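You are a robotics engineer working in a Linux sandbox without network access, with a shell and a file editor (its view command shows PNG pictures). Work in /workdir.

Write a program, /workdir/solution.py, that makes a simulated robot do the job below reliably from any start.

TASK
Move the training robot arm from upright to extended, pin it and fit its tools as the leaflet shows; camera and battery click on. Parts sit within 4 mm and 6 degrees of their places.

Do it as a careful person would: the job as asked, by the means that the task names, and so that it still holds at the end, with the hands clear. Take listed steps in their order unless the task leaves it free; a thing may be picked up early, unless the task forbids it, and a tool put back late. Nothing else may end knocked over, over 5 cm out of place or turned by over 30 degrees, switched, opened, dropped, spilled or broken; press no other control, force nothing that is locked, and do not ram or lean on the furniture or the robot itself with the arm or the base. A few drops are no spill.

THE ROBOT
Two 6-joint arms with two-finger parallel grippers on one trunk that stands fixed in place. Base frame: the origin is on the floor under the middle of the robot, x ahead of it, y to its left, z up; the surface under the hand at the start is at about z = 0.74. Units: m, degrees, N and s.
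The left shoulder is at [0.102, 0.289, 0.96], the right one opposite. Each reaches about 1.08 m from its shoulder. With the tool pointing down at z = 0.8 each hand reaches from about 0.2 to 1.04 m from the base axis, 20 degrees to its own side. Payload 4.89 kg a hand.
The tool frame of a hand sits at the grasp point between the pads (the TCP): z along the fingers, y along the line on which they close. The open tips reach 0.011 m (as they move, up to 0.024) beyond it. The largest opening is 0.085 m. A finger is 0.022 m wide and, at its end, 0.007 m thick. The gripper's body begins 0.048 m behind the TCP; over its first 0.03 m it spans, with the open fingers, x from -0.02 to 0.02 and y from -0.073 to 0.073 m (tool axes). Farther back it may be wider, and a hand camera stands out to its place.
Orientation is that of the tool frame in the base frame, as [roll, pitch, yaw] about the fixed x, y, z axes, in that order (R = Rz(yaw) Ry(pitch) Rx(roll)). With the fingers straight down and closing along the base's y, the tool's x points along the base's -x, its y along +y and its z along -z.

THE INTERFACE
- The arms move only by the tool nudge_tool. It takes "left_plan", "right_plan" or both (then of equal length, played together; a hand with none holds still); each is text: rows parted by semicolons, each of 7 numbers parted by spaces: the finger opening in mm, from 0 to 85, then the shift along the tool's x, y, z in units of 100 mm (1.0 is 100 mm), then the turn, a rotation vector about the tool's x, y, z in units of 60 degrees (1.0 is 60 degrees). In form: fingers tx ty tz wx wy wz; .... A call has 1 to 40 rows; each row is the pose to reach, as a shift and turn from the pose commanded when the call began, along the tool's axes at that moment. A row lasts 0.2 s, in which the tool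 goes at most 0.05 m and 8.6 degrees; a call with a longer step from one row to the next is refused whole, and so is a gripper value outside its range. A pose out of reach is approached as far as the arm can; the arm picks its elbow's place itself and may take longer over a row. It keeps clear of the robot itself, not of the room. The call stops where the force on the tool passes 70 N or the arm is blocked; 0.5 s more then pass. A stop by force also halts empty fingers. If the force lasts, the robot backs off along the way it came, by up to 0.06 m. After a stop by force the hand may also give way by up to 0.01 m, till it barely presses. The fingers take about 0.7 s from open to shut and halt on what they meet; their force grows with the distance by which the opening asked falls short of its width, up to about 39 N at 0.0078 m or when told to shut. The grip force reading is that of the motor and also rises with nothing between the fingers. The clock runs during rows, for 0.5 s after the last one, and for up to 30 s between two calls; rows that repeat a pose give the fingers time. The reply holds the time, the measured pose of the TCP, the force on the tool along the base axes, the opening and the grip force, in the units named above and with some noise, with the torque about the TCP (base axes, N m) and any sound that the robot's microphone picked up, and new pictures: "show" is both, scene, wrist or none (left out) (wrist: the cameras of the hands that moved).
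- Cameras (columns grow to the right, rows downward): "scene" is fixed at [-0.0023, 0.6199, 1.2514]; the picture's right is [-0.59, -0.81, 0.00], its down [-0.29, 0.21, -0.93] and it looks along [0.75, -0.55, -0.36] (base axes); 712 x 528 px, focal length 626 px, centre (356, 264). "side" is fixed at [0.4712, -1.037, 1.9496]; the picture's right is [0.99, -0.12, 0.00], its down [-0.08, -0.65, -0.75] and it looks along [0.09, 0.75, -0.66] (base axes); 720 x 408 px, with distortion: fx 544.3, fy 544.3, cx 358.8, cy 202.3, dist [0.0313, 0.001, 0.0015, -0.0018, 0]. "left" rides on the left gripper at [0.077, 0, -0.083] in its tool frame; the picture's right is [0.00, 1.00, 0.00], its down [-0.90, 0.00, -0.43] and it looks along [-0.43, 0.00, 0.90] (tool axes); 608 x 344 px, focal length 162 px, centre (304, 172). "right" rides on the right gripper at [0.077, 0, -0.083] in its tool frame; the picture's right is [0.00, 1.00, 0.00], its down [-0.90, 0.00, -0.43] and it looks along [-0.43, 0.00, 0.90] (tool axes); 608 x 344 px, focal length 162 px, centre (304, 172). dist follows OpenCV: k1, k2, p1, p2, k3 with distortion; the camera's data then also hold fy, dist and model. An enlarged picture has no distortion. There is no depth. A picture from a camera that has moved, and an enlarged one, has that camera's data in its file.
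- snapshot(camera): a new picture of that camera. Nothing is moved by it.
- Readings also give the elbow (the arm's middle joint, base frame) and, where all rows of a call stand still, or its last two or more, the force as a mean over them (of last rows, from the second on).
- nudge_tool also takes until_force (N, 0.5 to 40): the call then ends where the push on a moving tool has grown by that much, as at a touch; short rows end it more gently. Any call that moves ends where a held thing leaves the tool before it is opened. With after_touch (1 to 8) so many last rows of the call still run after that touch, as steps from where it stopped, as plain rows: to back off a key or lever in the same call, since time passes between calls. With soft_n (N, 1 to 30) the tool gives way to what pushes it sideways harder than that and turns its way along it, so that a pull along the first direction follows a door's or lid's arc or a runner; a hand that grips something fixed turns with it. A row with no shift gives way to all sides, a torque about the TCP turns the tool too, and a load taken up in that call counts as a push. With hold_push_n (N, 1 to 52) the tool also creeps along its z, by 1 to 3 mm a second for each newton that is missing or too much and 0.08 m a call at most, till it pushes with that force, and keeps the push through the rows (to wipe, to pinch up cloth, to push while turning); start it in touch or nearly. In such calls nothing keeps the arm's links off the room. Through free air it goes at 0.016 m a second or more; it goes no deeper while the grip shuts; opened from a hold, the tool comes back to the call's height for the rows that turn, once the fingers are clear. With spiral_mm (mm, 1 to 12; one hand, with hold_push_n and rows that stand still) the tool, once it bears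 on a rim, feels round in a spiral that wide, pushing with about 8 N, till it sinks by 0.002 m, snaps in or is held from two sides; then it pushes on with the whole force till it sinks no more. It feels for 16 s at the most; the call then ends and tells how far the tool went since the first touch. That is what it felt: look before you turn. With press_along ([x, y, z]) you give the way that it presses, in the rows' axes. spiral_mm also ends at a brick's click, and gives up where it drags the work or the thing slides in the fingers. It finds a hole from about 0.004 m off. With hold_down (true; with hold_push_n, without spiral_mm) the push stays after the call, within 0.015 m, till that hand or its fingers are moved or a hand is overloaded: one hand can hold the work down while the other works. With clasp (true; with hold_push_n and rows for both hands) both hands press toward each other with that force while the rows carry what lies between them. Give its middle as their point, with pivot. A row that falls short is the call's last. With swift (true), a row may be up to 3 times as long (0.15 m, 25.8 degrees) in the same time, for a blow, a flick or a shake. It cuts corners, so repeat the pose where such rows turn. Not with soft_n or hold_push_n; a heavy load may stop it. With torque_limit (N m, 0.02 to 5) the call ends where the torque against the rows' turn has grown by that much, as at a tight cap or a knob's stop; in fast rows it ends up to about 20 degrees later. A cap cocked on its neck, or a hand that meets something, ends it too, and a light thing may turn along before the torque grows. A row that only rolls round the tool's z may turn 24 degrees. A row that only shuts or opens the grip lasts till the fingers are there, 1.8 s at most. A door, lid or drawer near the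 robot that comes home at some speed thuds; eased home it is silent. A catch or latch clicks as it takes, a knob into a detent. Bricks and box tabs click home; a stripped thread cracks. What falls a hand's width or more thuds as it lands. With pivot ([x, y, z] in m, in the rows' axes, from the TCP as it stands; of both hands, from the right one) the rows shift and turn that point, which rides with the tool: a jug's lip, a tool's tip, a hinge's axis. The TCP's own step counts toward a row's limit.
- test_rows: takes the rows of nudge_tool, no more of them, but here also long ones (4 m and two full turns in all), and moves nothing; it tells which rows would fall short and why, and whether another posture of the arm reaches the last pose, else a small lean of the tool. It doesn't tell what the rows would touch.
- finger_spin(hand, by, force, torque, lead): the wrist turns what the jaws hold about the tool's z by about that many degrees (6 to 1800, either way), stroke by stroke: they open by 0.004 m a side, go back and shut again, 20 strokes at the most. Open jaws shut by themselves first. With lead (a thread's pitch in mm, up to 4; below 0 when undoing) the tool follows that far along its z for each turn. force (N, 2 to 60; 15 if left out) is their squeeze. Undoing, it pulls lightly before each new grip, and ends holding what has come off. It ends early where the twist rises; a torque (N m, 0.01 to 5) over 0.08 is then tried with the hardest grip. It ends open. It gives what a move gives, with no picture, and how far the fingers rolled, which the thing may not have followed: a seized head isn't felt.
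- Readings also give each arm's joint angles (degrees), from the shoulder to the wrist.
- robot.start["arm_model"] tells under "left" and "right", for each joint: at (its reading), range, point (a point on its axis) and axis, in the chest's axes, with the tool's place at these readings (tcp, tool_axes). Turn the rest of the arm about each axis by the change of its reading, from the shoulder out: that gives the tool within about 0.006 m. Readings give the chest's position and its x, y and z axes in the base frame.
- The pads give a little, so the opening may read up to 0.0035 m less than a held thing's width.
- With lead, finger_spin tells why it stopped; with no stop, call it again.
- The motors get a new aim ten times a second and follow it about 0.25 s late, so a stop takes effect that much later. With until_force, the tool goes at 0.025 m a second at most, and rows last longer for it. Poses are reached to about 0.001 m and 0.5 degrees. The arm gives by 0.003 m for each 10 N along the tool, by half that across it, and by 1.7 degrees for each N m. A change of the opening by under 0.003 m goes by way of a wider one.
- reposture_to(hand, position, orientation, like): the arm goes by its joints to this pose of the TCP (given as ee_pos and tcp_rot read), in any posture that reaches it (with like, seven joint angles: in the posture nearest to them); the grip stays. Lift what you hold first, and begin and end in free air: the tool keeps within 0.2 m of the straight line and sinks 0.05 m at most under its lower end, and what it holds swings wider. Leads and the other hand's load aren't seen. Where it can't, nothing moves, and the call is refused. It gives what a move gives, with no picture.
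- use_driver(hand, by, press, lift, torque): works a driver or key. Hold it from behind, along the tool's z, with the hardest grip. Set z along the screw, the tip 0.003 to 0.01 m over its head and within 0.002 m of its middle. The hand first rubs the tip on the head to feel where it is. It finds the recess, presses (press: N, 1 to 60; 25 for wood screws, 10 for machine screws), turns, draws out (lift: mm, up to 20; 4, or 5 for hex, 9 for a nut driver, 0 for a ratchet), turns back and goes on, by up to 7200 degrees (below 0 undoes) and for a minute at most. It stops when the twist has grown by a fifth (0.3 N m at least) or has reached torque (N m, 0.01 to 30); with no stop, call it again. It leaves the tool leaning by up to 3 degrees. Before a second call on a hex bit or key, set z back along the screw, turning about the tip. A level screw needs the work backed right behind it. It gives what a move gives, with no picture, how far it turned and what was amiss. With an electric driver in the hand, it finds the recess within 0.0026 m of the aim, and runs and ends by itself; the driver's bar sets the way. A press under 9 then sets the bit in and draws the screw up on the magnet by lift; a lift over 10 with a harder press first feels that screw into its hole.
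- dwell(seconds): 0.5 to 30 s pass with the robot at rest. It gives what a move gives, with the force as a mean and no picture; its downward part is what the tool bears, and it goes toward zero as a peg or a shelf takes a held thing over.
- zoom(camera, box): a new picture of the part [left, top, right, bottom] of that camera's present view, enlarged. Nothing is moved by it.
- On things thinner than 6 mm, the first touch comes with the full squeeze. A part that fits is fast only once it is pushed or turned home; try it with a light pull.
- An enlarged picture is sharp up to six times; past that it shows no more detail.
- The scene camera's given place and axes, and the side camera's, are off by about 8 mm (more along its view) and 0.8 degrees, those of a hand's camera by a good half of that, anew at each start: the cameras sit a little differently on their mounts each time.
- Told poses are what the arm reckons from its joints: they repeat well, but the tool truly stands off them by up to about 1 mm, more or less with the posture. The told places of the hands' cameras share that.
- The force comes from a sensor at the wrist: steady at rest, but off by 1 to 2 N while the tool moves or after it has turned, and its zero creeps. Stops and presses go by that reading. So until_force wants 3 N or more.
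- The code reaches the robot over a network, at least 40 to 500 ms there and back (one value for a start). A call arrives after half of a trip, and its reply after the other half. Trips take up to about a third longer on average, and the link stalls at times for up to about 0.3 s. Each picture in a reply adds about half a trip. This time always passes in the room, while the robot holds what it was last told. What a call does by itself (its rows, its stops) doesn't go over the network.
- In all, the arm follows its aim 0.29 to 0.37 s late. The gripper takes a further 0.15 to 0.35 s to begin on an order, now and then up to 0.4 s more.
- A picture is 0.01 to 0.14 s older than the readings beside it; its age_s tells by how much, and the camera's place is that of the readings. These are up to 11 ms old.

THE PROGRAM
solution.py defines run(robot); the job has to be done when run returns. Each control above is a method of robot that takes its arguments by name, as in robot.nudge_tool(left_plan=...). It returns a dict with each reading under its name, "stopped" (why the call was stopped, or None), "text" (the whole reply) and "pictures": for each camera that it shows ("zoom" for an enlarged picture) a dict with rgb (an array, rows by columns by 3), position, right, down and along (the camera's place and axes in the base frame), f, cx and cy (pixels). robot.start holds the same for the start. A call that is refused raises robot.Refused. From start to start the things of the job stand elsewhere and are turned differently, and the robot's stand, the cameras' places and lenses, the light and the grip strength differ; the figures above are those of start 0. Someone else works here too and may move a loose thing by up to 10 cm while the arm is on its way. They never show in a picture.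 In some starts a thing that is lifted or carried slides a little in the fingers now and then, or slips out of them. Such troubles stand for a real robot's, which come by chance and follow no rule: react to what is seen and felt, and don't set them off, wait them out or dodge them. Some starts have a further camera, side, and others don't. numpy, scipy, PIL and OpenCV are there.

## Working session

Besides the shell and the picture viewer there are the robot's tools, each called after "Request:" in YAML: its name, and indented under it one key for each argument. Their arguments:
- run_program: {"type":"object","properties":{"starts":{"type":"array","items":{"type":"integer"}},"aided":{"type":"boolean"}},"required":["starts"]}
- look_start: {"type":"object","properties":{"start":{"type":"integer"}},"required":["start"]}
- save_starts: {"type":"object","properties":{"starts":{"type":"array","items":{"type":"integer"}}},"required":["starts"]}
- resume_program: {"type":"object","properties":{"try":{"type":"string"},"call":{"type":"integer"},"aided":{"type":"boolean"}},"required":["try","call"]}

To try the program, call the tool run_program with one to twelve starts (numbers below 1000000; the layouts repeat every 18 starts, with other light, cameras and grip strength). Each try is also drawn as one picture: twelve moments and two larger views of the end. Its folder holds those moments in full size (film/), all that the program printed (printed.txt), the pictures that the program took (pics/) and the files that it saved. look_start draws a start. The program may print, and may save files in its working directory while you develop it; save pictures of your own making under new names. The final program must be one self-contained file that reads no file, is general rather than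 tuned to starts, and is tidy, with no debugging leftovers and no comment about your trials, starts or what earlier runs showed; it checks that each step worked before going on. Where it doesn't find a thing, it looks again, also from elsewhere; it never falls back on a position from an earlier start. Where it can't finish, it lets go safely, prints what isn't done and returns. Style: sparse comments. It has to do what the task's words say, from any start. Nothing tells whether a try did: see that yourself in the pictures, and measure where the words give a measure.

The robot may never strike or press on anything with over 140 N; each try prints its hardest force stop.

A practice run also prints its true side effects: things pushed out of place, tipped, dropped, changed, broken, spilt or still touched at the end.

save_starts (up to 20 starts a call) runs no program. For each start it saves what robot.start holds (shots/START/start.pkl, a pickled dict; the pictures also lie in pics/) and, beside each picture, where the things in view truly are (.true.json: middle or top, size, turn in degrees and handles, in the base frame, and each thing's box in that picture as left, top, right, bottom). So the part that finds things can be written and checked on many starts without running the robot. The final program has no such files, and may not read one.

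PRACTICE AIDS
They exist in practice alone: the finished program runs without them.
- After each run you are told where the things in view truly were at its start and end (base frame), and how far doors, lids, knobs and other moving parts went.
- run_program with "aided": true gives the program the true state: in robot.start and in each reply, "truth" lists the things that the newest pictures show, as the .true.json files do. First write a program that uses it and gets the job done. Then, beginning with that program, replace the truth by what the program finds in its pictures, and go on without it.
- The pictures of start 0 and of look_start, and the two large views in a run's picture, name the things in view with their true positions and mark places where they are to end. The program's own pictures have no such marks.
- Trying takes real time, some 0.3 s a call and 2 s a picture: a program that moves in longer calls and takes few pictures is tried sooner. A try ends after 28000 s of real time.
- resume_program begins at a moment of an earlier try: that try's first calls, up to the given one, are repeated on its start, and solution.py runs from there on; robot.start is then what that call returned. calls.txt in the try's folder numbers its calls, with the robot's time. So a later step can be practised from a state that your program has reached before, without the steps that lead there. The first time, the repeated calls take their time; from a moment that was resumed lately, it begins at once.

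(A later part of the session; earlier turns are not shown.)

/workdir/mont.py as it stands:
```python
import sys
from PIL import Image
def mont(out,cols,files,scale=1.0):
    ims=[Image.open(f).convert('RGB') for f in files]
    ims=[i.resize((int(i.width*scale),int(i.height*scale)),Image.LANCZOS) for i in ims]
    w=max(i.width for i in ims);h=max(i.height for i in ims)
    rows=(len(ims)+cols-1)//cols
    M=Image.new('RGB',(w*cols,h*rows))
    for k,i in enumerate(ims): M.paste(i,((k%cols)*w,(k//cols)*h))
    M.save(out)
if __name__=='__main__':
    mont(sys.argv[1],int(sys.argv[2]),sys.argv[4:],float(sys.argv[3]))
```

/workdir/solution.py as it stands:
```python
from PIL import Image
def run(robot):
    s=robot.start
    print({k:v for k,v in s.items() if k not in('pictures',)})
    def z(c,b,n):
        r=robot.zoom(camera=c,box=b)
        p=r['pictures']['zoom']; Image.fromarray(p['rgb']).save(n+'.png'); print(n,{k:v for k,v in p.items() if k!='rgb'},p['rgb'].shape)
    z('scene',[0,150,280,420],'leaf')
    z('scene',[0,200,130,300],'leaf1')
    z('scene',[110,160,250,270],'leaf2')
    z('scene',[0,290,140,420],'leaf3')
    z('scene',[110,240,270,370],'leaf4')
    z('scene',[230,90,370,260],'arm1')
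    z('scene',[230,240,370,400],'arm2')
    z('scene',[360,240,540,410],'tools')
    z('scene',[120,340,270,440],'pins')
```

View /workdir/pics/a.png

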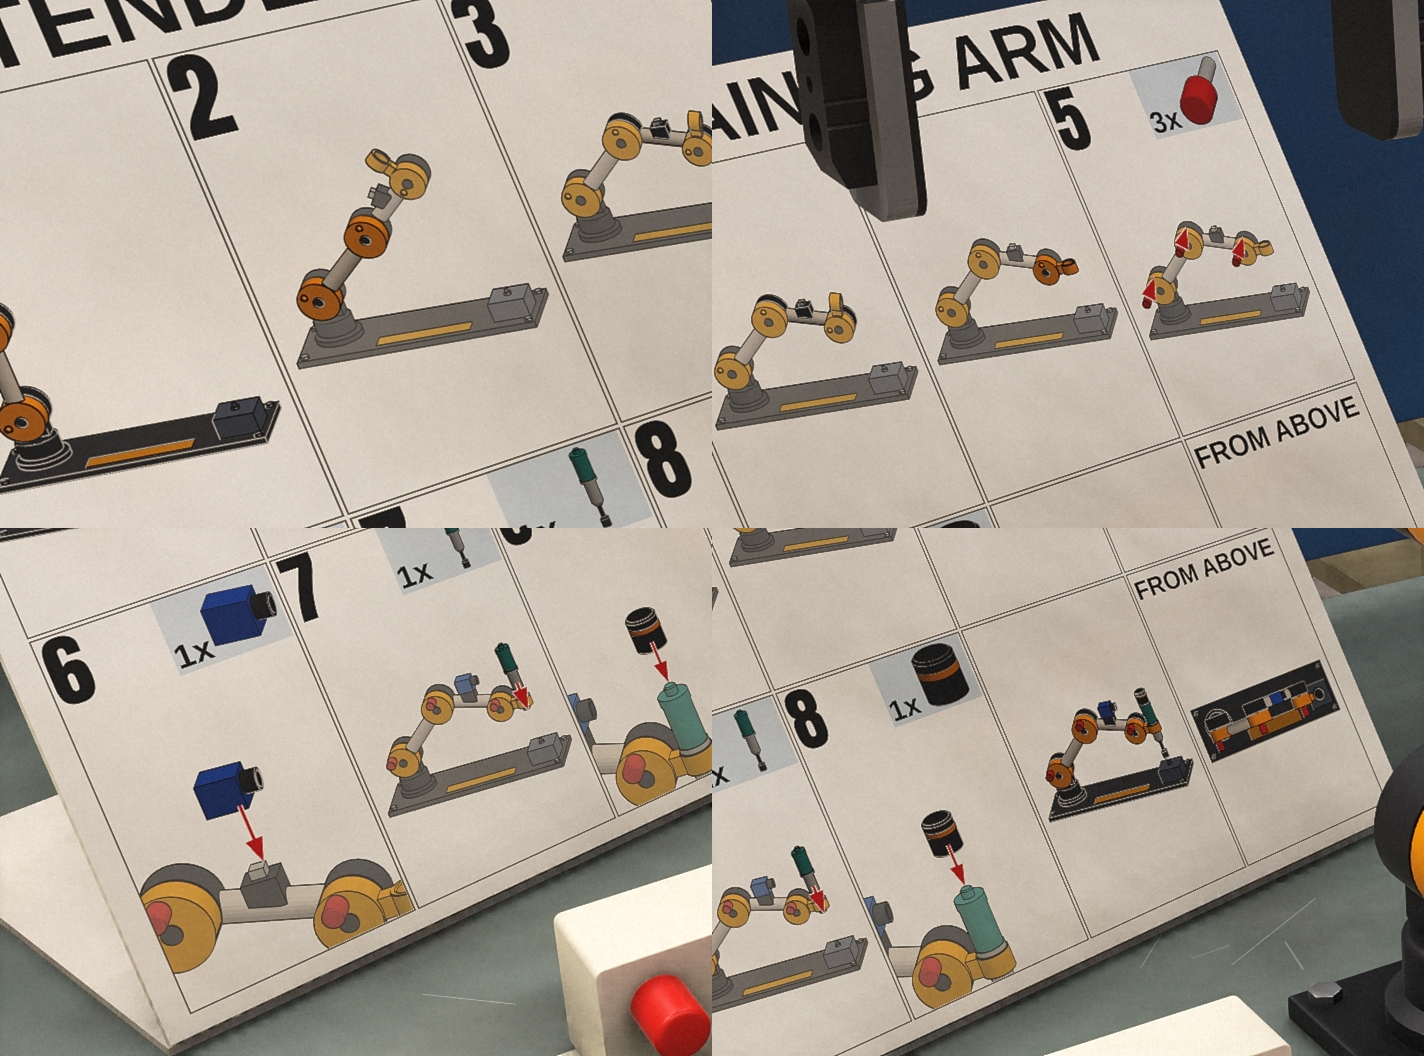

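View /workdir/pics/b.png

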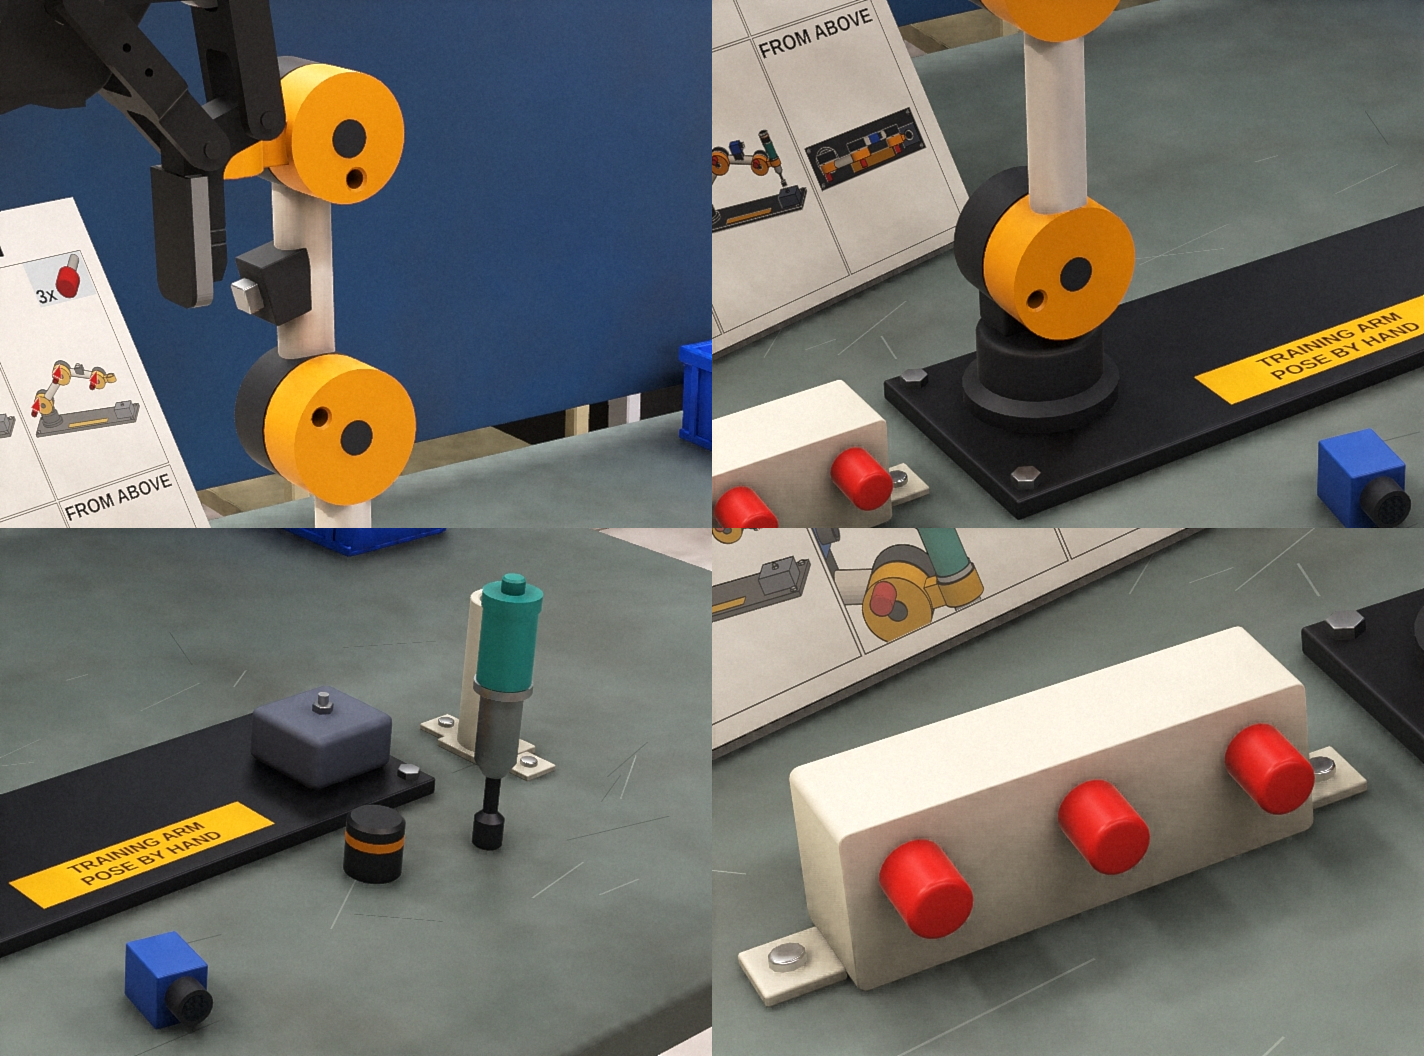

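```bash
cd /workdir; python mont.py pics/a.png 3 0.8 shots/{0..8}/pics/000_scene.png; python mont.py pics/b.png 3 0.8 shots/{9..17}/pics/000_scene.png; cat > tr.py <<'E'
import json,pickle,glob,sys
import numpy as np
for s in map(int,sys.argv[1:]):
    st=pickle.load(open(f'shots/{s}/start.pkl','rb'))
    T={}
    for f in glob.glob(f'shots/{s}/pics/*.true.json'):
        for t in json.load(open(f))['things']:
            T[(t['name'],tuple(t['centre']))]=t
    print(s,list(st['pictures']),st['left_ee_pos'],st['right_ee_pos'],st['chest position'],st['pictures']['scene']['position'],[ (p['f'],p['rgb'].shape[:2]) for p in st['pictures'].values()])
    for k,t in sorted(T.items()):
        if 'pivot' in t: print('    ',t['name'],t['pivot'],t['axis'],t['now'],t['shut_open'])
        else: print('    ',t['name'],t['centre'],t['yaw'],t['tilt'],t['size'])
E
python tr.py {0..17}
```

```text
0 ['scene', 'right', 'left', 'side'] [0.4997, 0.4201, 1.1067] [0.5504, -0.1056, 1.0727] [0.0, 0.0002, 0.9598] [-0.0023  0.6199  1.2514] [(626.5, (528, 712)), (161.7, (344, 608)), (161.7, (344, 608)), (544.3, (408, 720))]
     forearm [0.71, 0.2, 0.965] [1.0, 0.0, 0.0] -0.0 [0.0, 55.0]
     lock pin [0.697, 0.315, 0.774] -90.0 92 [0.018, 0.018, 0.06]
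     lock pin [0.697, 0.365, 0.774] -90.0 92 [0.018, 0.018, 0.06]
     lock pin [0.697, 0.415, 0.774] -90.0 92 [0.018, 0.018, 0.06]
     model nutrunner [0.602, -0.105, 0.816] -94.0 0 [0.03, 0.03, 0.152]
     round battery [0.617, -0.036, 0.755] -22.0 0 [0.03, 0.03, 0.031]
     upper arm [0.71, 0.2, 0.825] [1.0, 0.0, 0.0] -0.0 [0.0, 50.0]
     vision camera [0.577, 0.131, 0.754] 169.0 0 [0.044, 0.026, 0.028]
     wrist ring [0.71, 0.2, 1.095] [1.0, 0.0, 0.0] -0.0 [0.0, 75.0]
1 ['scene', 'right', 'left', 'side'] [0.4996, 0.5681, 1.1083] [0.5549, -0.0804, 1.0304] [0.0001, 0.0001, 0.9599] [0.0692 0.9698 1.304 ] [(725.3, (528, 712)), (161.7, (344, 608)), (161.7, (344, 608)), (544.3, (408, 720))]
     forearm [0.56, 0.15, 0.965] [1.0, 0.0, 0.0] -0.0 [0.0, 55.0]
     lock pin [0.547, 0.265, 0.774] -90.0 92 [0.018, 0.018, 0.06]
     lock pin [0.547, 0.315, 0.774] -90.0 92 [0.018, 0.018, 0.06]
     lock pin [0.547, 0.365, 0.774] -90.0 92 [0.018, 0.018, 0.06]
     model nutrunner [0.646, -0.342, 0.816] -164.0 0 [0.03, 0.03, 0.152]
     round battery [0.398, 0.1, 0.755] -146.0 0 [0.03, 0.03, 0.031]
     upper arm [0.56, 0.15, 0.825] [1.0, 0.0, 0.0] -0.0 [0.0, 50.0]
     vision camera [0.46, -0.03, 0.754] 52.0 0 [0.044, 0.026, 0.028]
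     wrist ring [0.56, 0.15, 1.095] [1.0, 0.0, 0.0] -0.0 [0.0, 75.0]
2 ['scene', 'right', 'left', 'side'] [0.5498, 0.2932, 1.1305] [0.5143, -0.2226, 1.1102] [-0.0001, -0.0, 0.9598] [0.0999 0.7423 1.2452] [(725.3, (528, 712)), (161.7, (344, 608)), (161.7, (344, 608)), (385.5, (408, 720))]
     forearm [0.56, 0.0, 0.965] [1.0, 0.0, 0.0] -0.0 [0.0, 55.0]
     leaflet [0.751, 0.19, 0.873] -75.0 0 [0.42, 0.193, 0.265]
     lock pin [0.547, 0.115, 0.774] -90.0 92 [0.018, 0.018, 0.06]
     lock pin [0.547, 0.165, 0.774] -90.0 92 [0.018, 0.018, 0.06]
     lock pin [0.547, 0.215, 0.774] -90.0 92 [0.018, 0.018, 0.06]
     model nutrunner [0.441, -0.306, 0.816] -153.0 0 [0.03, 0.03, 0.152]
     round battery [0.347, -0.145, 0.755] 171.0 0 [0.03, 0.03, 0.031]
     upper arm [0.56, 0.0, 0.825] [1.0, 0.0, 0.0] -0.0 [0.0, 50.0]
     vision camera [0.374, 0.014, 0.754] -99.0 0 [0.044, 0.026, 0.028]
     wrist ring [0.56, 0.0, 1.095] [1.0, 0.0, 0.0] -0.0 [0.0, 75.0]
3 ['scene', 'right', 'left', 'side'] [0.541, 0.1463, 1.0814] [0.519, -0.3432, 1.1348] [0.0, -0.0, 0.96] [-0.0084  0.8415  1.2314] [(725.3, (528, 712)), (161.7, (344, 608)), (161.7, (344, 608)), (508.2, (408, 720))]
     forearm [0.51, -0.05, 0.965] [1.0, 0.0, 0.0] -0.0 [0.0, 55.0]
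     leaflet [0.732, 0.261, 0.873] -96.0 0 [0.42, 0.193, 0.265]
     lock pin [0.497, 0.065, 0.774] -90.0 92 [0.018, 0.018, 0.06]
     lock pin [0.497, 0.115, 0.774] -90.0 92 [0.018, 0.018, 0.06]
     lock pin [0.497, 0.165, 0.774] -90.0 92 [0.018, 0.018, 0.06]
     model nutrunner [0.439, -0.203, 0.816] -65.0 0 [0.03, 0.03, 0.152]
     round battery [0.35, -0.417, 0.755] 103.0 0 [0.03, 0.03, 0.031]
     upper arm [0.51, -0.05, 0.825] [1.0, 0.0, 0.0] -0.0 [0.0, 50.0]
     vision camera [0.308, -0.357, 0.754] -106.0 0 [0.044, 0.026, 0.028]
     wrist ring [0.51, -0.05, 1.095] [1.0, 0.0, 0.0] -0.0 [0.0, 75.0]
4 ['scene', 'right', 'left', 'side'] [0.4739, 0.0195, 1.1268] [0.4744, -0.5052, 1.0933] [0.0001, -0.0001, 0.9599] [0.6825 0.5675 1.2143] [(717.3, (528, 712)), (161.7, (344, 608)), (161.7, (344, 608)), (544.3, (408, 720))]
     forearm [0.714, -0.431, 0.965] [0.71, -0.71, 0.0] -0.0 [0.0, 55.0]
     lock pin [0.786, -0.341, 0.774] -135.0 92 [0.018, 0.018, 0.06]
     lock pin [0.822, -0.305, 0.774] -135.0 92 [0.018, 0.018, 0.06]
     lock pin [0.857, -0.27, 0.774] -135.0 92 [0.018, 0.018, 0.06]
     model nutrunner [0.39, -0.738, 0.816] 66.0 0 [0.03, 0.03, 0.152]
     round battery [0.666, -0.253, 0.755] 154.0 0 [0.03, 0.03, 0.031]
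     upper arm [0.714, -0.431, 0.825] [0.71, -0.71, 0.0] -0.0 [0.0, 50.0]
     vision camera [0.51, -0.484, 0.754] 85.0 0 [0.044, 0.026, 0.028]
     wrist ring [0.714, -0.431, 1.095] [0.71, -0.71, 0.0] -0.0 [0.0, 75.0]
5 ['scene', 'right', 'left', 'side'] [0.6293, 0.3098, 1.0456] [0.5485, -0.1151, 1.0638] [-0.0, 0.0, 0.9599] [0.2979 1.0165 1.299 ] [(725.3, (528, 712)), (161.7, (344, 608)), (161.7, (344, 608)), (448.6, (408, 720))]
     forearm [0.46, 0.05, 0.965] [1.0, 0.0, 0.0] -0.0 [0.0, 55.0]
     leaflet [0.805, 0.323, 0.873] -90.0 0 [0.42, 0.193, 0.265]
     lock pin [0.447, 0.165, 0.774] -90.0 92 [0.018, 0.018, 0.06]
     lock pin [0.447, 0.215, 0.774] -90.0 92 [0.018, 0.018, 0.06]
     lock pin [0.447, 0.265, 0.774] -90.0 92 [0.018, 0.018, 0.06]
     model nutrunner [0.271, -0.234, 0.816] -50.0 0 [0.03, 0.03, 0.152]
     round battery [0.24, -0.125, 0.755] -27.0 0 [0.03, 0.03, 0.031]
     upper arm [0.46, 0.05, 0.825] [1.0, 0.0, 0.0] -0.0 [0.0, 50.0]
     vision camera [0.29, 0.061, 0.754] -66.0 0 [0.044, 0.026, 0.028]
     wrist ring [0.46, 0.05, 1.095] [1.0, 0.0, 0.0] -0.0 [0.0, 75.0]
6 ['scene', 'right', 'left', 'side'] [0.5212, 0.2047, 1.1132] [0.5184, -0.2128, 1.0288] [-0.0, -0.0, 0.9601] [-0.0667  1.0895  1.3017] [(725.3, (528, 712)), (161.7, (344, 608)), (161.7, (344, 608)), (544.3, (408, 720))]
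     forearm [0.76, 0.05, 0.965] [1.0, 0.0, 0.0] -0.0 [0.0, 55.0]
     lock pin [0.747, 0.165, 0.774] -90.0 92 [0.018, 0.018, 0.06]
     lock pin [0.747, 0.215, 0.774] -90.0 92 [0.018, 0.018, 0.06]
     lock pin [0.747, 0.265, 0.774] -90.0 92 [0.018, 0.018, 0.06]
     model nutrunner [0.576, -0.085, 0.816] 82.0 0 [0.03, 0.03, 0.152]
     round battery [0.643, -0.282, 0.755] 89.0 0 [0.03, 0.03, 0.031]
     upper arm [0.76, 0.05, 0.825] [1.0, 0.0, 0.0] -0.0 [0.0, 50.0]
     vision camera [0.646, -0.178, 0.754] -122.0 0 [0.044, 0.026, 0.028]
     wrist ring [0.76, 0.05, 1.095] [1.0, 0.0, 0.0] -0.0 [0.0, 75.0]
7 ['scene', 'right', 'left', 'side'] [0.571, 0.3725, 1.1192] [0.6297, -0.2356, 1.1188] [0.0001, 0.0001, 0.9601] [0.1191 0.8749 1.1502] [(725.3, (528, 712)), (161.7, (344, 608)), (161.7, (344, 608)), (536.5, (408, 720))]
     forearm [0.46, 0.05, 0.965] [1.0, 0.0, 0.0] -0.0 [0.0, 55.0]
     leaflet [0.763, 0.23, 0.873] -86.0 0 [0.42, 0.193, 0.265]
     lock pin [0.447, 0.165, 0.774] -90.0 92 [0.018, 0.018, 0.06]
     lock pin [0.447, 0.215, 0.774] -90.0 92 [0.018, 0.018, 0.06]
     lock pin [0.447, 0.265, 0.774] -90.0 92 [0.018, 0.018, 0.06]
     model nutrunner [0.357, -0.24, 0.816] -20.0 0 [0.03, 0.03, 0.152]
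     round battery [0.349, -0.11, 0.755] 170.0 0 [0.03, 0.03, 0.031]
     upper arm [0.46, 0.05, 0.825] [1.0, 0.0, 0.0] -0.0 [0.0, 50.0]
     vision camera [0.289, -0.018, 0.754] 28.0 0 [0.044, 0.026, 0.028]
     wrist ring [0.46, 0.05, 1.095] [1.0, 0.0, 0.0] -0.0 [0.0, 75.0]
8 ['scene', 'right', 'left', 'side'] [0.4861, 0.3859, 1.094] [0.5558, -0.0677, 1.0434] [0.0, -0.0002, 0.9601] [0.1045 0.8644 1.1348] [(725.3, (528, 712)), (161.7, (344, 608)), (161.7, (344, 608)), (544.3, (408, 720))]
     forearm [0.56, 0.15, 0.965] [1.0, 0.0, 0.0] -0.0 [0.0, 55.0]
     leaflet [0.744, 0.323, 0.873] -84.0 0 [0.42, 0.193, 0.265]
     lock pin [0.547, 0.265, 0.774] -90.0 92 [0.018, 0.018, 0.06]
     lock pin [0.547, 0.315, 0.774] -90.0 92 [0.018, 0.018, 0.06]
     lock pin [0.547, 0.365, 0.774] -90.0 92 [0.018, 0.018, 0.06]
     model nutrunner [0.373, -0.071, 0.816] -58.0 0 [0.03, 0.03, 0.152]
     round battery [0.625, -0.224, 0.755] 68.0 0 [0.03, 0.03, 0.031]
     upper arm [0.56, 0.15, 0.825] [1.0, 0.0, 0.0] -0.0 [0.0, 50.0]
     vision camera [0.404, 0.263, 0.754] 15.0 0 [0.044, 0.026, 0.028]
     wrist ring [0.56, 0.15, 1.095] [1.0, 0.0, 0.0] -0.0 [0.0, 75.0]
9 ['scene', 'right', 'left', 'side'] [0.5182, 0.3321, 1.1328] [0.5282, -0.1873, 1.0878] [-0.0001, 0.0001, 0.96] [-0.0653  0.7877  1.0978] [(725.3, (528, 712)), (161.7, (344, 608)), (161.7, (344, 608)), (544.3, (408, 720))]
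     forearm [0.56, 0.05, 0.965] [1.0, 0.0, 0.0] -0.0 [0.0, 55.0]
     lock pin [0.547, 0.165, 0.774] -90.0 92 [0.018, 0.018, 0.06]
     lock pin [0.547, 0.215, 0.774] -90.0 92 [0.018, 0.018, 0.06]
     lock pin [0.547, 0.265, 0.774] -90.0 92 [0.018, 0.018, 0.06]
     model nutrunner [0.558, -0.366, 0.816] -79.0 0 [0.03, 0.03, 0.152]
     round battery [0.449, -0.011, 0.755] 108.0 0 [0.03, 0.03, 0.031]
     upper arm [0.56, 0.05, 0.825] [1.0, 0.0, 0.0] -0.0 [0.0, 50.0]
     vision camera [0.612, -0.357, 0.754] -91.0 0 [0.044, 0.026, 0.028]
     wrist ring [0.56, 0.05, 1.095] [1.0, 0.0, 0.0] -0.0 [0.0, 75.0]
10 ['scene', 'right', 'left', 'side'] [0.3774, 0.5612, 1.1299] [0.467, 0.0825, 1.0353] [0.0, -0.0001, 0.96] [0.1312 1.1891 1.3182] [(659.8, (528, 712)), (161.7, (344, 608)), (161.7, (344, 608)), (459.1, (408, 720))]
     forearm [0.66, 0.45, 0.965] [1.0, 0.0, 0.0] -0.0 [0.0, 55.0]
     lock pin [0.647, 0.565, 0.774] -90.0 92 [0.018, 0.018, 0.06]
     lock pin [0.647, 0.615, 0.774] -90.0 92 [0.018, 0.018, 0.06]
     lock pin [0.647, 0.665, 0.774] -90.0 92 [0.018, 0.018, 0.06]
     model nutrunner [0.536, 0.291, 0.816] 132.0 0 [0.03, 0.03, 0.152]
     round battery [0.658, -0.051, 0.755] -98.0 0 [0.03, 0.03, 0.031]
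     upper arm [0.66, 0.45, 0.825] [1.0, 0.0, 0.0] -0.0 [0.0, 50.0]
     vision camera [0.536, 0.601, 0.754] -134.0 0 [0.044, 0.026, 0.028]
     wrist ring [0.66, 0.45, 1.095] [1.0, 0.0, 0.0] -0.0 [0.0, 75.0]
11 ['scene', 'right', 'left', 'side'] [0.5995, 0.3731, 1.0326] [0.5491, -0.1134, 1.1336] [0.0, 0.0002, 0.96] [ 0.1743 -0.6645  1.208 ] [(725.3, (528, 712)), (161.7, (344, 608)), (161.7, (344, 608)), (446.2, (408, 720))]
     forearm [0.66, 0.15, 0.965] [1.0, 0.0, 0.0] -0.0 [0.0, 55.0]
     leaflet [0.911, 0.454, 0.873] -85.0 0 [0.42, 0.193, 0.265]
     lock pin [0.647, 0.265, 0.774] -90.0 92 [0.018, 0.018, 0.06]
     lock pin [0.647, 0.315, 0.774] -90.0 92 [0.018, 0.018, 0.06]
     lock pin [0.647, 0.365, 0.774] -90.0 92 [0.018, 0.018, 0.06]
     model nutrunner [0.679, -0.2, 0.816] 124.0 0 [0.03, 0.03, 0.152]
     round battery [0.726, -0.275, 0.755] 19.0 0 [0.03, 0.03, 0.031]
     upper arm [0.66, 0.15, 0.825] [1.0, 0.0, 0.0] -0.0 [0.0, 50.0]
     vision camera [0.557, -0.014, 0.754] 27.0 0 [0.044, 0.026, 0.028]
     wrist ring [0.66, 0.15, 1.095] [1.0, 0.0, 0.0] -0.0 [0.0, 75.0]
12 ['scene', 'right', 'left', 'side'] [0.4941, 0.265, 1.1172] [0.6873, -0.3063, 1.0458] [0.0, 0.0001, 0.96] [0.2402 0.8166 1.179 ] [(684.7, (528, 712)), (161.7, (344, 608)), (161.7, (344, 608)), (389.4, (408, 720))]
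     forearm [0.66, 0.05, 0.965] [1.0, 0.0, 0.0] -0.0 [0.0, 55.0]
     lock pin [0.647, 0.165, 0.774] -90.0 92 [0.018, 0.018, 0.06]
     lock pin [0.647, 0.215, 0.774] -90.0 92 [0.018, 0.018, 0.06]
     lock pin [0.647, 0.265, 0.774] -90.0 92 [0.018, 0.018, 0.06]
     model nutrunner [0.482, -0.185, 0.816] 152.0 0 [0.03, 0.03, 0.152]
     round battery [0.575, -0.234, 0.755] -59.0 0 [0.03, 0.03, 0.031]
     upper arm [0.66, 0.05, 0.825] [1.0, 0.0, 0.0] -0.0 [0.0, 50.0]
     vision camera [0.721, 0.155, 0.754] -114.0 0 [0.044, 0.026, 0.028]
     wrist ring [0.66, 0.05, 1.095] [1.0, 0.0, 0.0] -0.0 [0.0, 75.0]
13 ['scene', 'right', 'left', 'side'] [0.5239, 0.1993, 1.1208] [0.6346, -0.2226, 1.0304] [0.0001, 0.0001, 0.9602] [-0.0038 -0.5866  1.3086] [(725.3, (528, 712)), (161.7, (344, 608)), (161.7, (344, 608)), (490.1, (408, 720))]
     forearm [0.76, -0.05, 0.965] [1.0, 0.0, 0.0] -0.0 [0.0, 55.0]
     lock pin [0.747, 0.065, 0.774] -90.0 92 [0.018, 0.018, 0.06]
     lock pin [0.747, 0.115, 0.774] -90.0 92 [0.018, 0.018, 0.06]
     lock pin [0.747, 0.165, 0.774] -90.0 92 [0.018, 0.018, 0.06]
     model nutrunner [0.573, -0.361, 0.816] 140.0 0 [0.03, 0.03, 0.152]
     round battery [0.608, -0.104, 0.755] -99.0 0 [0.03, 0.03, 0.031]
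     upper arm [0.76, -0.05, 0.825] [1.0, 0.0, 0.0] -0.0 [0.0, 50.0]
     vision camera [0.637, -0.036, 0.754] 8.0 0 [0.044, 0.026, 0.028]
     wrist ring [0.76, -0.05, 1.095] [1.0, 0.0, 0.0] -0.0 [0.0, 75.0]
14 ['scene', 'right', 'left', 'side'] [0.4012, 0.5126, 1.0674] [0.5549, 0.079, 1.0289] [-0.0, -0.0, 0.9598] [0.1005 1.0696 1.2604] [(613.7, (528, 712)), (161.7, (344, 608)), (161.7, (344, 608)), (544.3, (408, 720))]
     forearm [0.71, 0.4, 0.965] [1.0, 0.0, 0.0] -0.0 [0.0, 55.0]
     lock pin [0.697, 0.515, 0.774] -90.0 92 [0.018, 0.018, 0.06]
     lock pin [0.697, 0.565, 0.774] -90.0 92 [0.018, 0.018, 0.06]
     lock pin [0.697, 0.615, 0.774] -90.0 92 [0.018, 0.018, 0.06]
     model nutrunner [0.558, 0.019, 0.816] 10.0 0 [0.03, 0.03, 0.152]
     round battery [0.598, 0.072, 0.755] -171.0 0 [0.03, 0.03, 0.031]
     upper arm [0.71, 0.4, 0.825] [1.0, 0.0, 0.0] -0.0 [0.0, 50.0]
     vision camera [0.525, 0.096, 0.754] -134.0 0 [0.044, 0.026, 0.028]
     wrist ring [0.71, 0.4, 1.095] [1.0, 0.0, 0.0] -0.0 [0.0, 75.0]
15 ['scene', 'right', 'left', 'side'] [0.6109, 0.4566, 1.0977] [0.6516, -0.1821, 1.03] [-0.0, 0.0, 0.96] [0.0313 0.9786 1.1879] [(725.3, (528, 712)), (161.7, (344, 608)), (161.7, (344, 608)), (523.4, (408, 720))]
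     forearm [0.46, 0.05, 0.965] [1.0, 0.0, 0.0] -0.0 [0.0, 55.0]
     leaflet [0.684, 0.332, 0.873] -106.0 0 [0.42, 0.193, 0.265]
     lock pin [0.447, 0.165, 0.774] -90.0 92 [0.018, 0.018, 0.06]
     lock pin [0.447, 0.215, 0.774] -90.0 92 [0.018, 0.018, 0.06]
     lock pin [0.447, 0.265, 0.774] -90.0 92 [0.018, 0.018, 0.06]
     model nutrunner [0.348, -0.023, 0.816] 63.0 0 [0.03, 0.03, 0.152]
     round battery [0.276, 0.018, 0.755] -110.0 0 [0.03, 0.03, 0.031]
     upper arm [0.46, 0.05, 0.825] [1.0, 0.0, 0.0] -0.0 [0.0, 50.0]
     vision camera [0.301, -0.23, 0.754] -11.0 0 [0.044, 0.026, 0.028]
     wrist ring [0.46, 0.05, 1.095] [1.0, 0.0, 0.0] -0.0 [0.0, 75.0]
16 ['scene', 'right', 'left', 'side'] [0.519, 0.2109, 1.121] [0.5974, -0.2649, 1.1108] [-0.0001, -0.0001, 0.9601] [0.2743 1.3997 1.1495] [(725.3, (528, 712)), (161.7, (344, 608)), (161.7, (344, 608)), (544.3, (408, 720))]
     forearm [0.66, 0.05, 0.965] [1.0, 0.0, 0.0] -0.0 [0.0, 55.0]
     lock pin [0.647, 0.165, 0.774] -90.0 92 [0.018, 0.018, 0.06]
     lock pin [0.647, 0.215, 0.774] -90.0 92 [0.018, 0.018, 0.06]
     lock pin [0.647, 0.265, 0.774] -90.0 92 [0.018, 0.018, 0.06]
     model nutrunner [0.825, -0.246, 0.816] -68.0 0 [0.03, 0.03, 0.152]
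     round battery [0.466, -0.269, 0.755] -145.0 0 [0.03, 0.03, 0.031]
     upper arm [0.66, 0.05, 0.825] [1.0, 0.0, 0.0] -0.0 [0.0, 50.0]
     vision camera [0.525, -0.12, 0.754] -142.0 0 [0.044, 0.026, 0.028]
     wrist ring [0.66, 0.05, 1.095] [1.0, 0.0, 0.0] -0.0 [0.0, 75.0]
17 ['scene', 'right', 'left', 'side'] [0.502, 0.49, 1.128] [0.4737, -0.0324, 1.1205] [-0.0001, -0.0001, 0.9598] [ 0.4039 -0.5388  1.1839] [(687.7, (528, 712)), (161.7, (344, 608)), (161.7, (344, 608)), (451.6, (408, 720))]
     forearm [0.76, 0.35, 0.965] [1.0, 0.0, 0.0] -0.0 [0.0, 55.0]
     lock pin [0.747, 0.465, 0.774] -90.0 92 [0.018, 0.018, 0.06]
     lock pin [0.747, 0.515, 0.774] -90.0 92 [0.018, 0.018, 0.06]
     lock pin [0.747, 0.565, 0.774] -90.0 92 [0.018, 0.018, 0.06]
     model nutrunner [0.659, 0.183, 0.816] -14.0 0 [0.03, 0.03, 0.152]
     round battery [0.572, 0.018, 0.755] 121.0 0 [0.03, 0.03, 0.031]
     upper arm [0.76, 0.35, 0.825] [1.0, 0.0, 0.0] -0.0 [0.0, 50.0]
     vision camera [0.576, 0.572, 0.754] -178.0 0 [0.044, 0.026, 0.028]
     wrist ring [0.76, 0.35, 1.095] [1.0, 0.0, 0.0] -0.0 [0.0, 75.0]
```

View /workdir/pics/a.png

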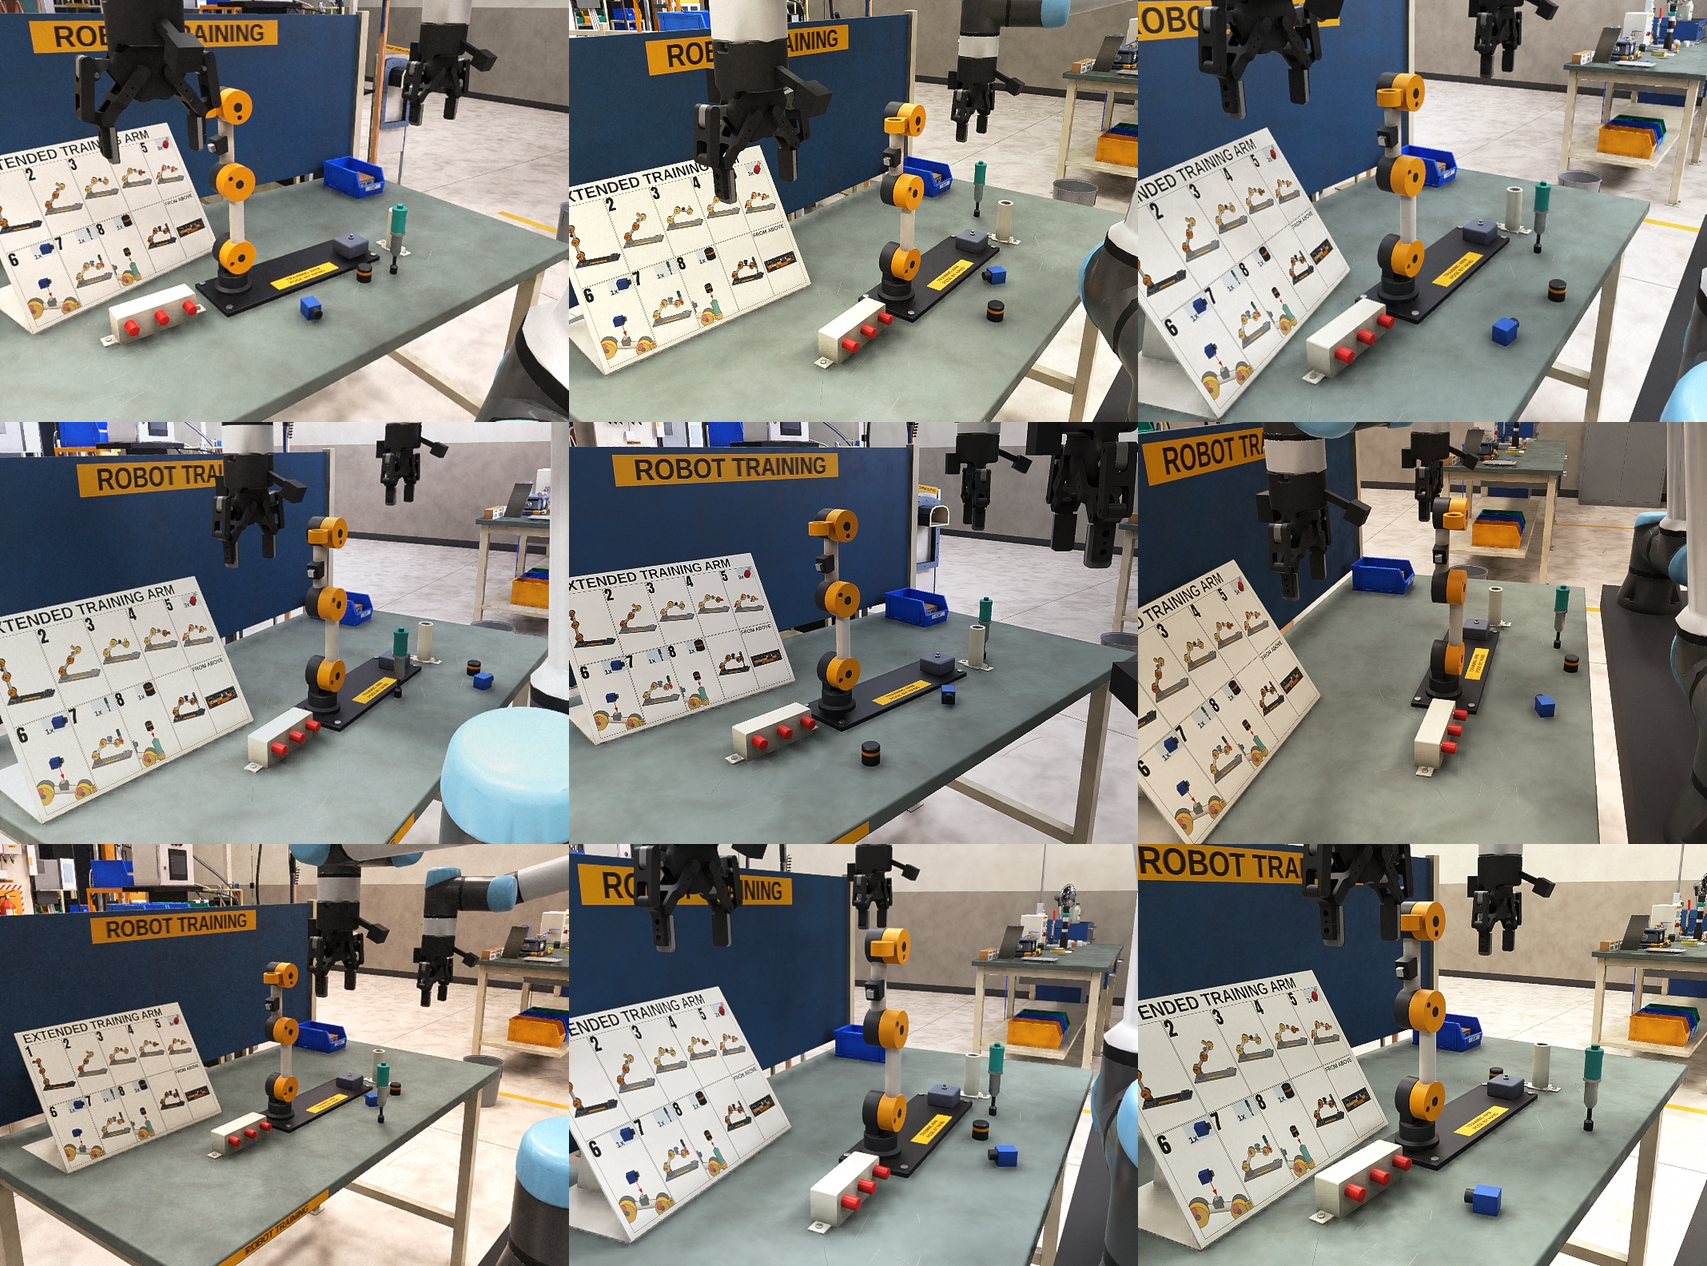

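View /workdir/pics/b.png

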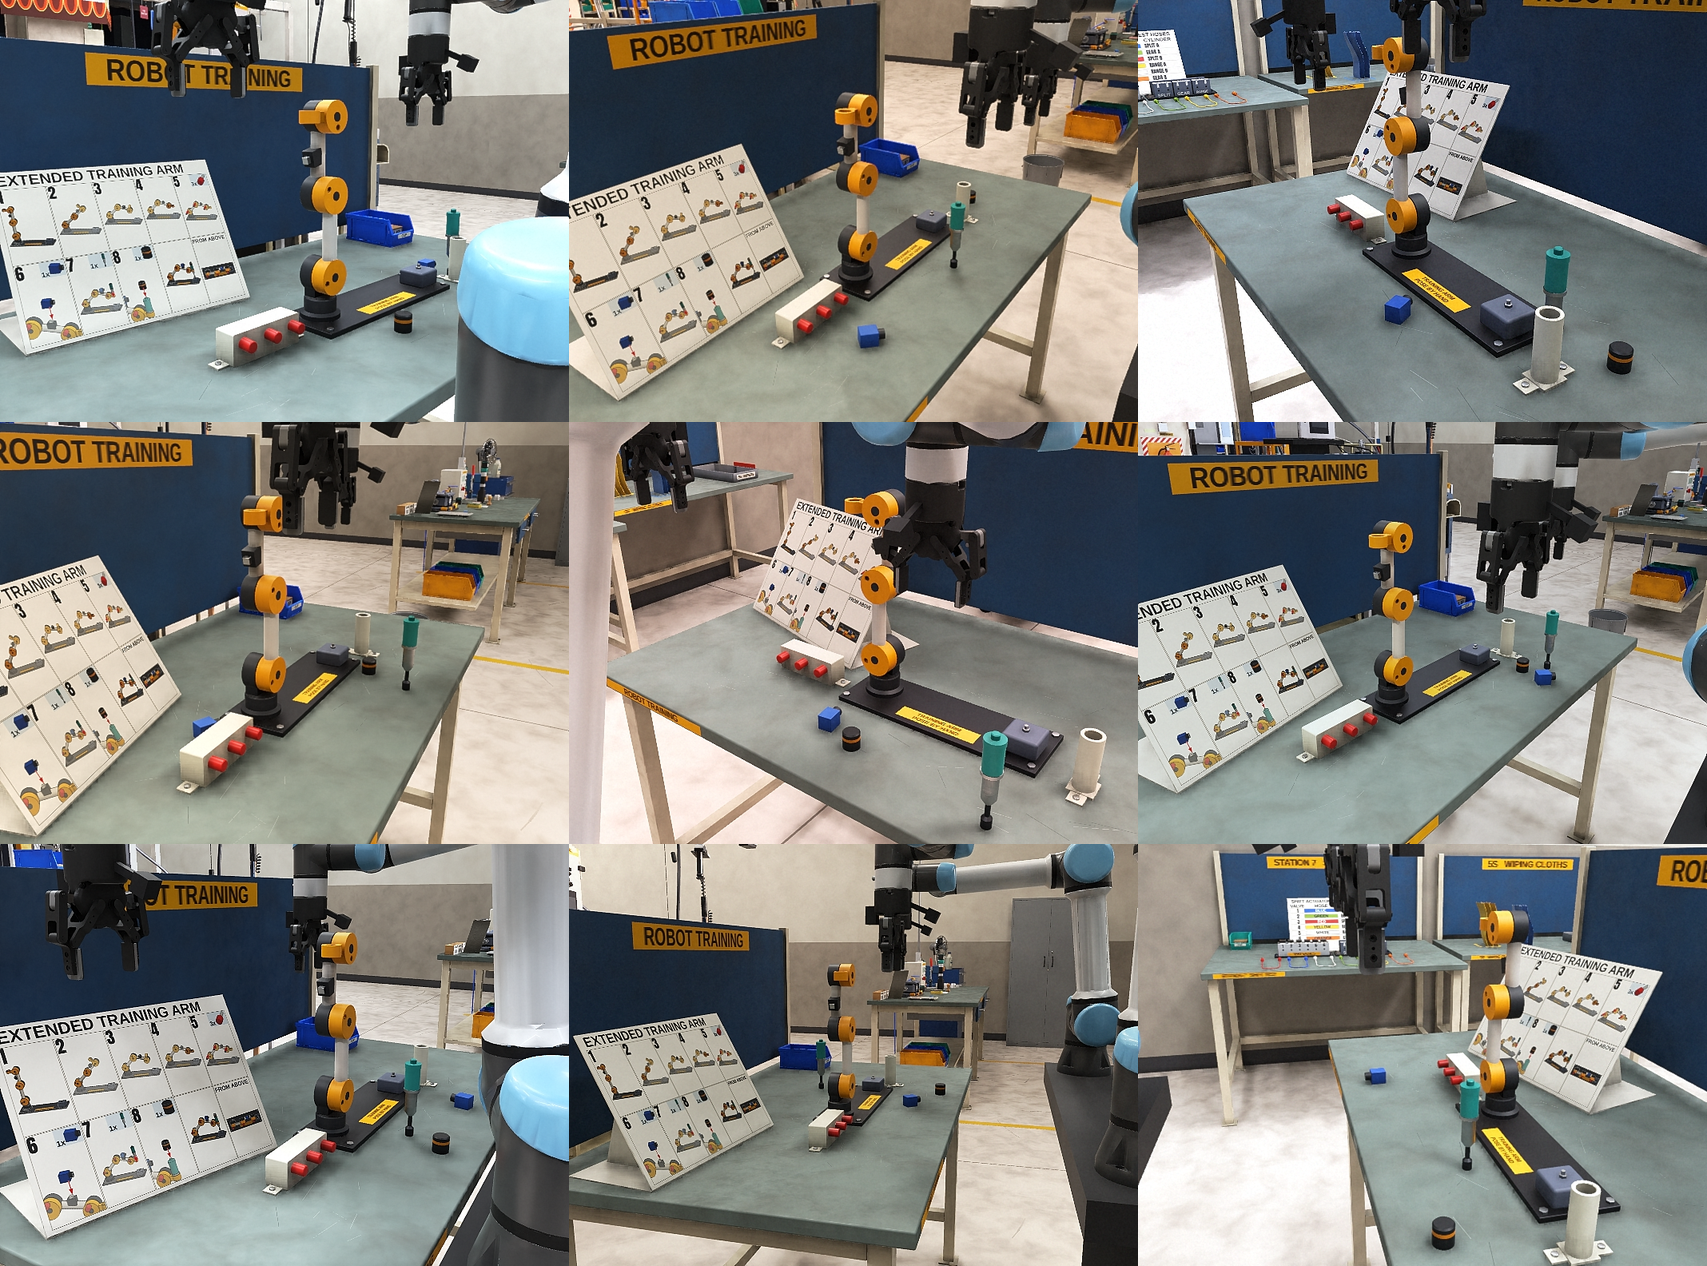

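```bash
cd /workdir
cat > xlib.py <<'E'
import numpy as np, pickle
from PIL import Image
from scipy.spatial.transform import Rotation as Rot
np.set_printoptions(precision=4,suppress=True,linewidth=160)
def rx(a): return Rot.from_euler('x',a,degrees=True).as_matrix()
def ry(a): return Rot.from_euler('y',a,degrees=True).as_matrix()
def rz(a): return Rot.from_euler('z',a,degrees=True).as_matrix()
DOWN=np.diag([-1.,1,-1])
class Hand:
    def __init__(s,robot,name):
        s.robot=robot;s.n=name;s.take(robot.start);s.cp,s.cR=s.p.copy(),s.R.copy();s.g=85 if s.gap>0.08 else (0 if s.last[name+'_finger_force']>10 else s.gap*1000)
    def take(s,r):
        s.last=r;n=s.n
        s.p=np.array(r[n+'_ee_pos']);s.R=Rot.from_euler('xyz',r[n+'_tcp_rot'],degrees=True).as_matrix()
        s.F=np.array(r[n+'_ft_force']);s.T=np.array(r[n+'_torque']);s.gap=r[n+'_finger_gap']
    def path(s,poses,step=0.045,ang=8,hold=0,v=False,**kw):
        L=[];p0,R0=s.cp,s.cR
        for p,R,g in poses:
            p=np.array(p,float);w=Rot.from_matrix(R0.T@R).as_rotvec()
            n=int(max(1,np.ceil(np.linalg.norm(p-p0)/step),np.ceil(np.degrees(np.linalg.norm(w))/ang)))
            for i in range(1,n+1): L.append((p0+(p-p0)*i/n,R0@Rot.from_rotvec(w*i/n).as_matrix(),g))
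            p0,R0=p,R
        L+=[L[-1]]*hold
        while L:
            c,L=L[:40],L[40:]
            rows=[' '.join('%.5f'%x for x in [g,*(s.cR.T@(p-s.cp)*10),*(np.degrees(Rot.from_matrix(s.cR.T@R).as_rotvec())/60)]) for p,R,g in c]
            r=s.robot.nudge_tool(**{s.n+'_plan':'; '.join(rows)},**kw)
            s.take(r);s.cp,s.cR,s.g=c[-1]
            print(s.n,'t',r['clock'],'p',s.p,'err',(s.p-s.cp)*1000,np.degrees(Rot.from_matrix(s.cR.T@s.R).as_rotvec()).round(2),'F',s.F,'T',s.T,'gap',s.gap,r[s.n+'_finger_force'],r['stopped'],r.get('sound'))
            if v: print({k:x for k,x in r.items() if k not in('pictures','truth')})
            if r['stopped'] or 'hold_push_n' in kw or 'soft_n' in kw:
                s.cp,s.cR=s.p.copy(),s.R.copy()
                if r['stopped']: break
        return r
    def go(s,p=None,R=None,g=None,**kw):
        return s.path([(s.cp if p is None else p,s.cR if R is None else R,s.g if g is None else g)],**kw)
    def snap(s,name):
        r=s.robot.snapshot(camera=s.n);P=r['pictures'][s.n];s.pic=P;save(P,name,s);return r
    def zoom(s,X,k,name):
        c=s.p+s.R@[.077,0,-.083];d=np.array(X)-c
        A=s.R@np.array([[0,1,0],[-.9026,0,-.4305],[-.4305,0,.9026]]).T
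        q=A.T@d;u=304+161.7*q[0]/q[2];v=172+161.7*q[1]/q[2]
        w,h=304/k,172/k;u=np.clip(u,w,608-w);v=np.clip(v,h,344-h)
        r=s.robot.zoom(camera=s.n,box=[int(u-w),int(v-h),int(u+w),int(v+h)]);save(r['pictures']['zoom'],name,s);return r
def save(P,name,h=None):
    Image.fromarray(P['rgb']).save(name+'.png')
    P=dict(P)
    if h: P['tp']=h.p;P['tR']=h.R;P['gap']=h.gap
    pickle.dump(P,open(name+'.pkl','wb'))
def szoom(robot,cam,X,k,name,P=None):
    P=P or robot.start['pictures'].get(cam) or robot.snapshot(camera=cam)['pictures'][cam]
    d=np.array(X)-P['position'];z=d@P['along'];u=P['cx']+P['f']*(d@P['right'])/z;v=P['cy']+P['f']*(d@P['down'])/z
    H,W=P['rgb'].shape[:2];w,h=W/2/k,H/2/k;u=np.clip(u,w,W-w);v=np.clip(v,h,H-h)
    r=robot.zoom(camera=cam,box=[int(u-w),int(v-h),int(u+w),int(v+h)]);save(r['pictures']['zoom'],name);return r
def truth(r):
    for t in r.get('truth',[]): print('   T',t['name'],t['centre'],t.get('now',''),t.get('yaw',''),t.get('tilt',''))
E
cat > e1.py <<'E'
def run(robot):
    O=np.array([.71,.2,.825])
    L=Hand(robot,'left');Rr=Hand(robot,'right')
    r=L.snap('s0');print({k:x for k,x in r.items() if k not in('pictures','truth')})
    Rr.go([.4,-.5,1.12],DOWN,v=True)
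    print(robot.test_rows(left_plan='85 -9 0 0 0 0 0'))
    L.go([.6,.2,1.12],DOWN)
    L.snap('a0')
    L.go([.62,.2,1.12],ry(-45)@DOWN)
    L.snap('a1');r=L.zoom(O+[-.013,0.02,.27],3,'w1');print({k:x for k,x in r.items() if k not in('pictures','truth')})
    L.zoom(O+[-.013,0,.2],3,'m1')
    L.go([.62,.2,.98])
    L.snap('a2');L.zoom(O+[-.013,0,.14],4,'e2');L.zoom(O+[-.013,0,.2],3,'m2');L.zoom(O+[-.013,0,0],4,'s2')
    L.go([.62,.2,.88])
    L.snap('a3');L.zoom(O+[-.013,0,.0],4,'s3')
    L.go([.62,.365,.88],DOWN)
    L.go([.66,.365,.84],DOWN)
    L.snap('a4');L.zoom(O+[-.03,.165,-.05],3,'p4')
    L.go([.58,.365,.95],DOWN)
    L.go([.58,.131,.9],DOWN)
    L.go([.58,.131,.8],DOWN)
    L.snap('a5');L.zoom([.577,.131,.754],4,'c5')
    szoom(robot,'scene',L.p+[0,0,.05],2,'sc');szoom(robot,'side',L.p+[0,0,.05],3,'sd')
E
cat xlib.py e1.py > solution.py
```

```text
(no output)
```

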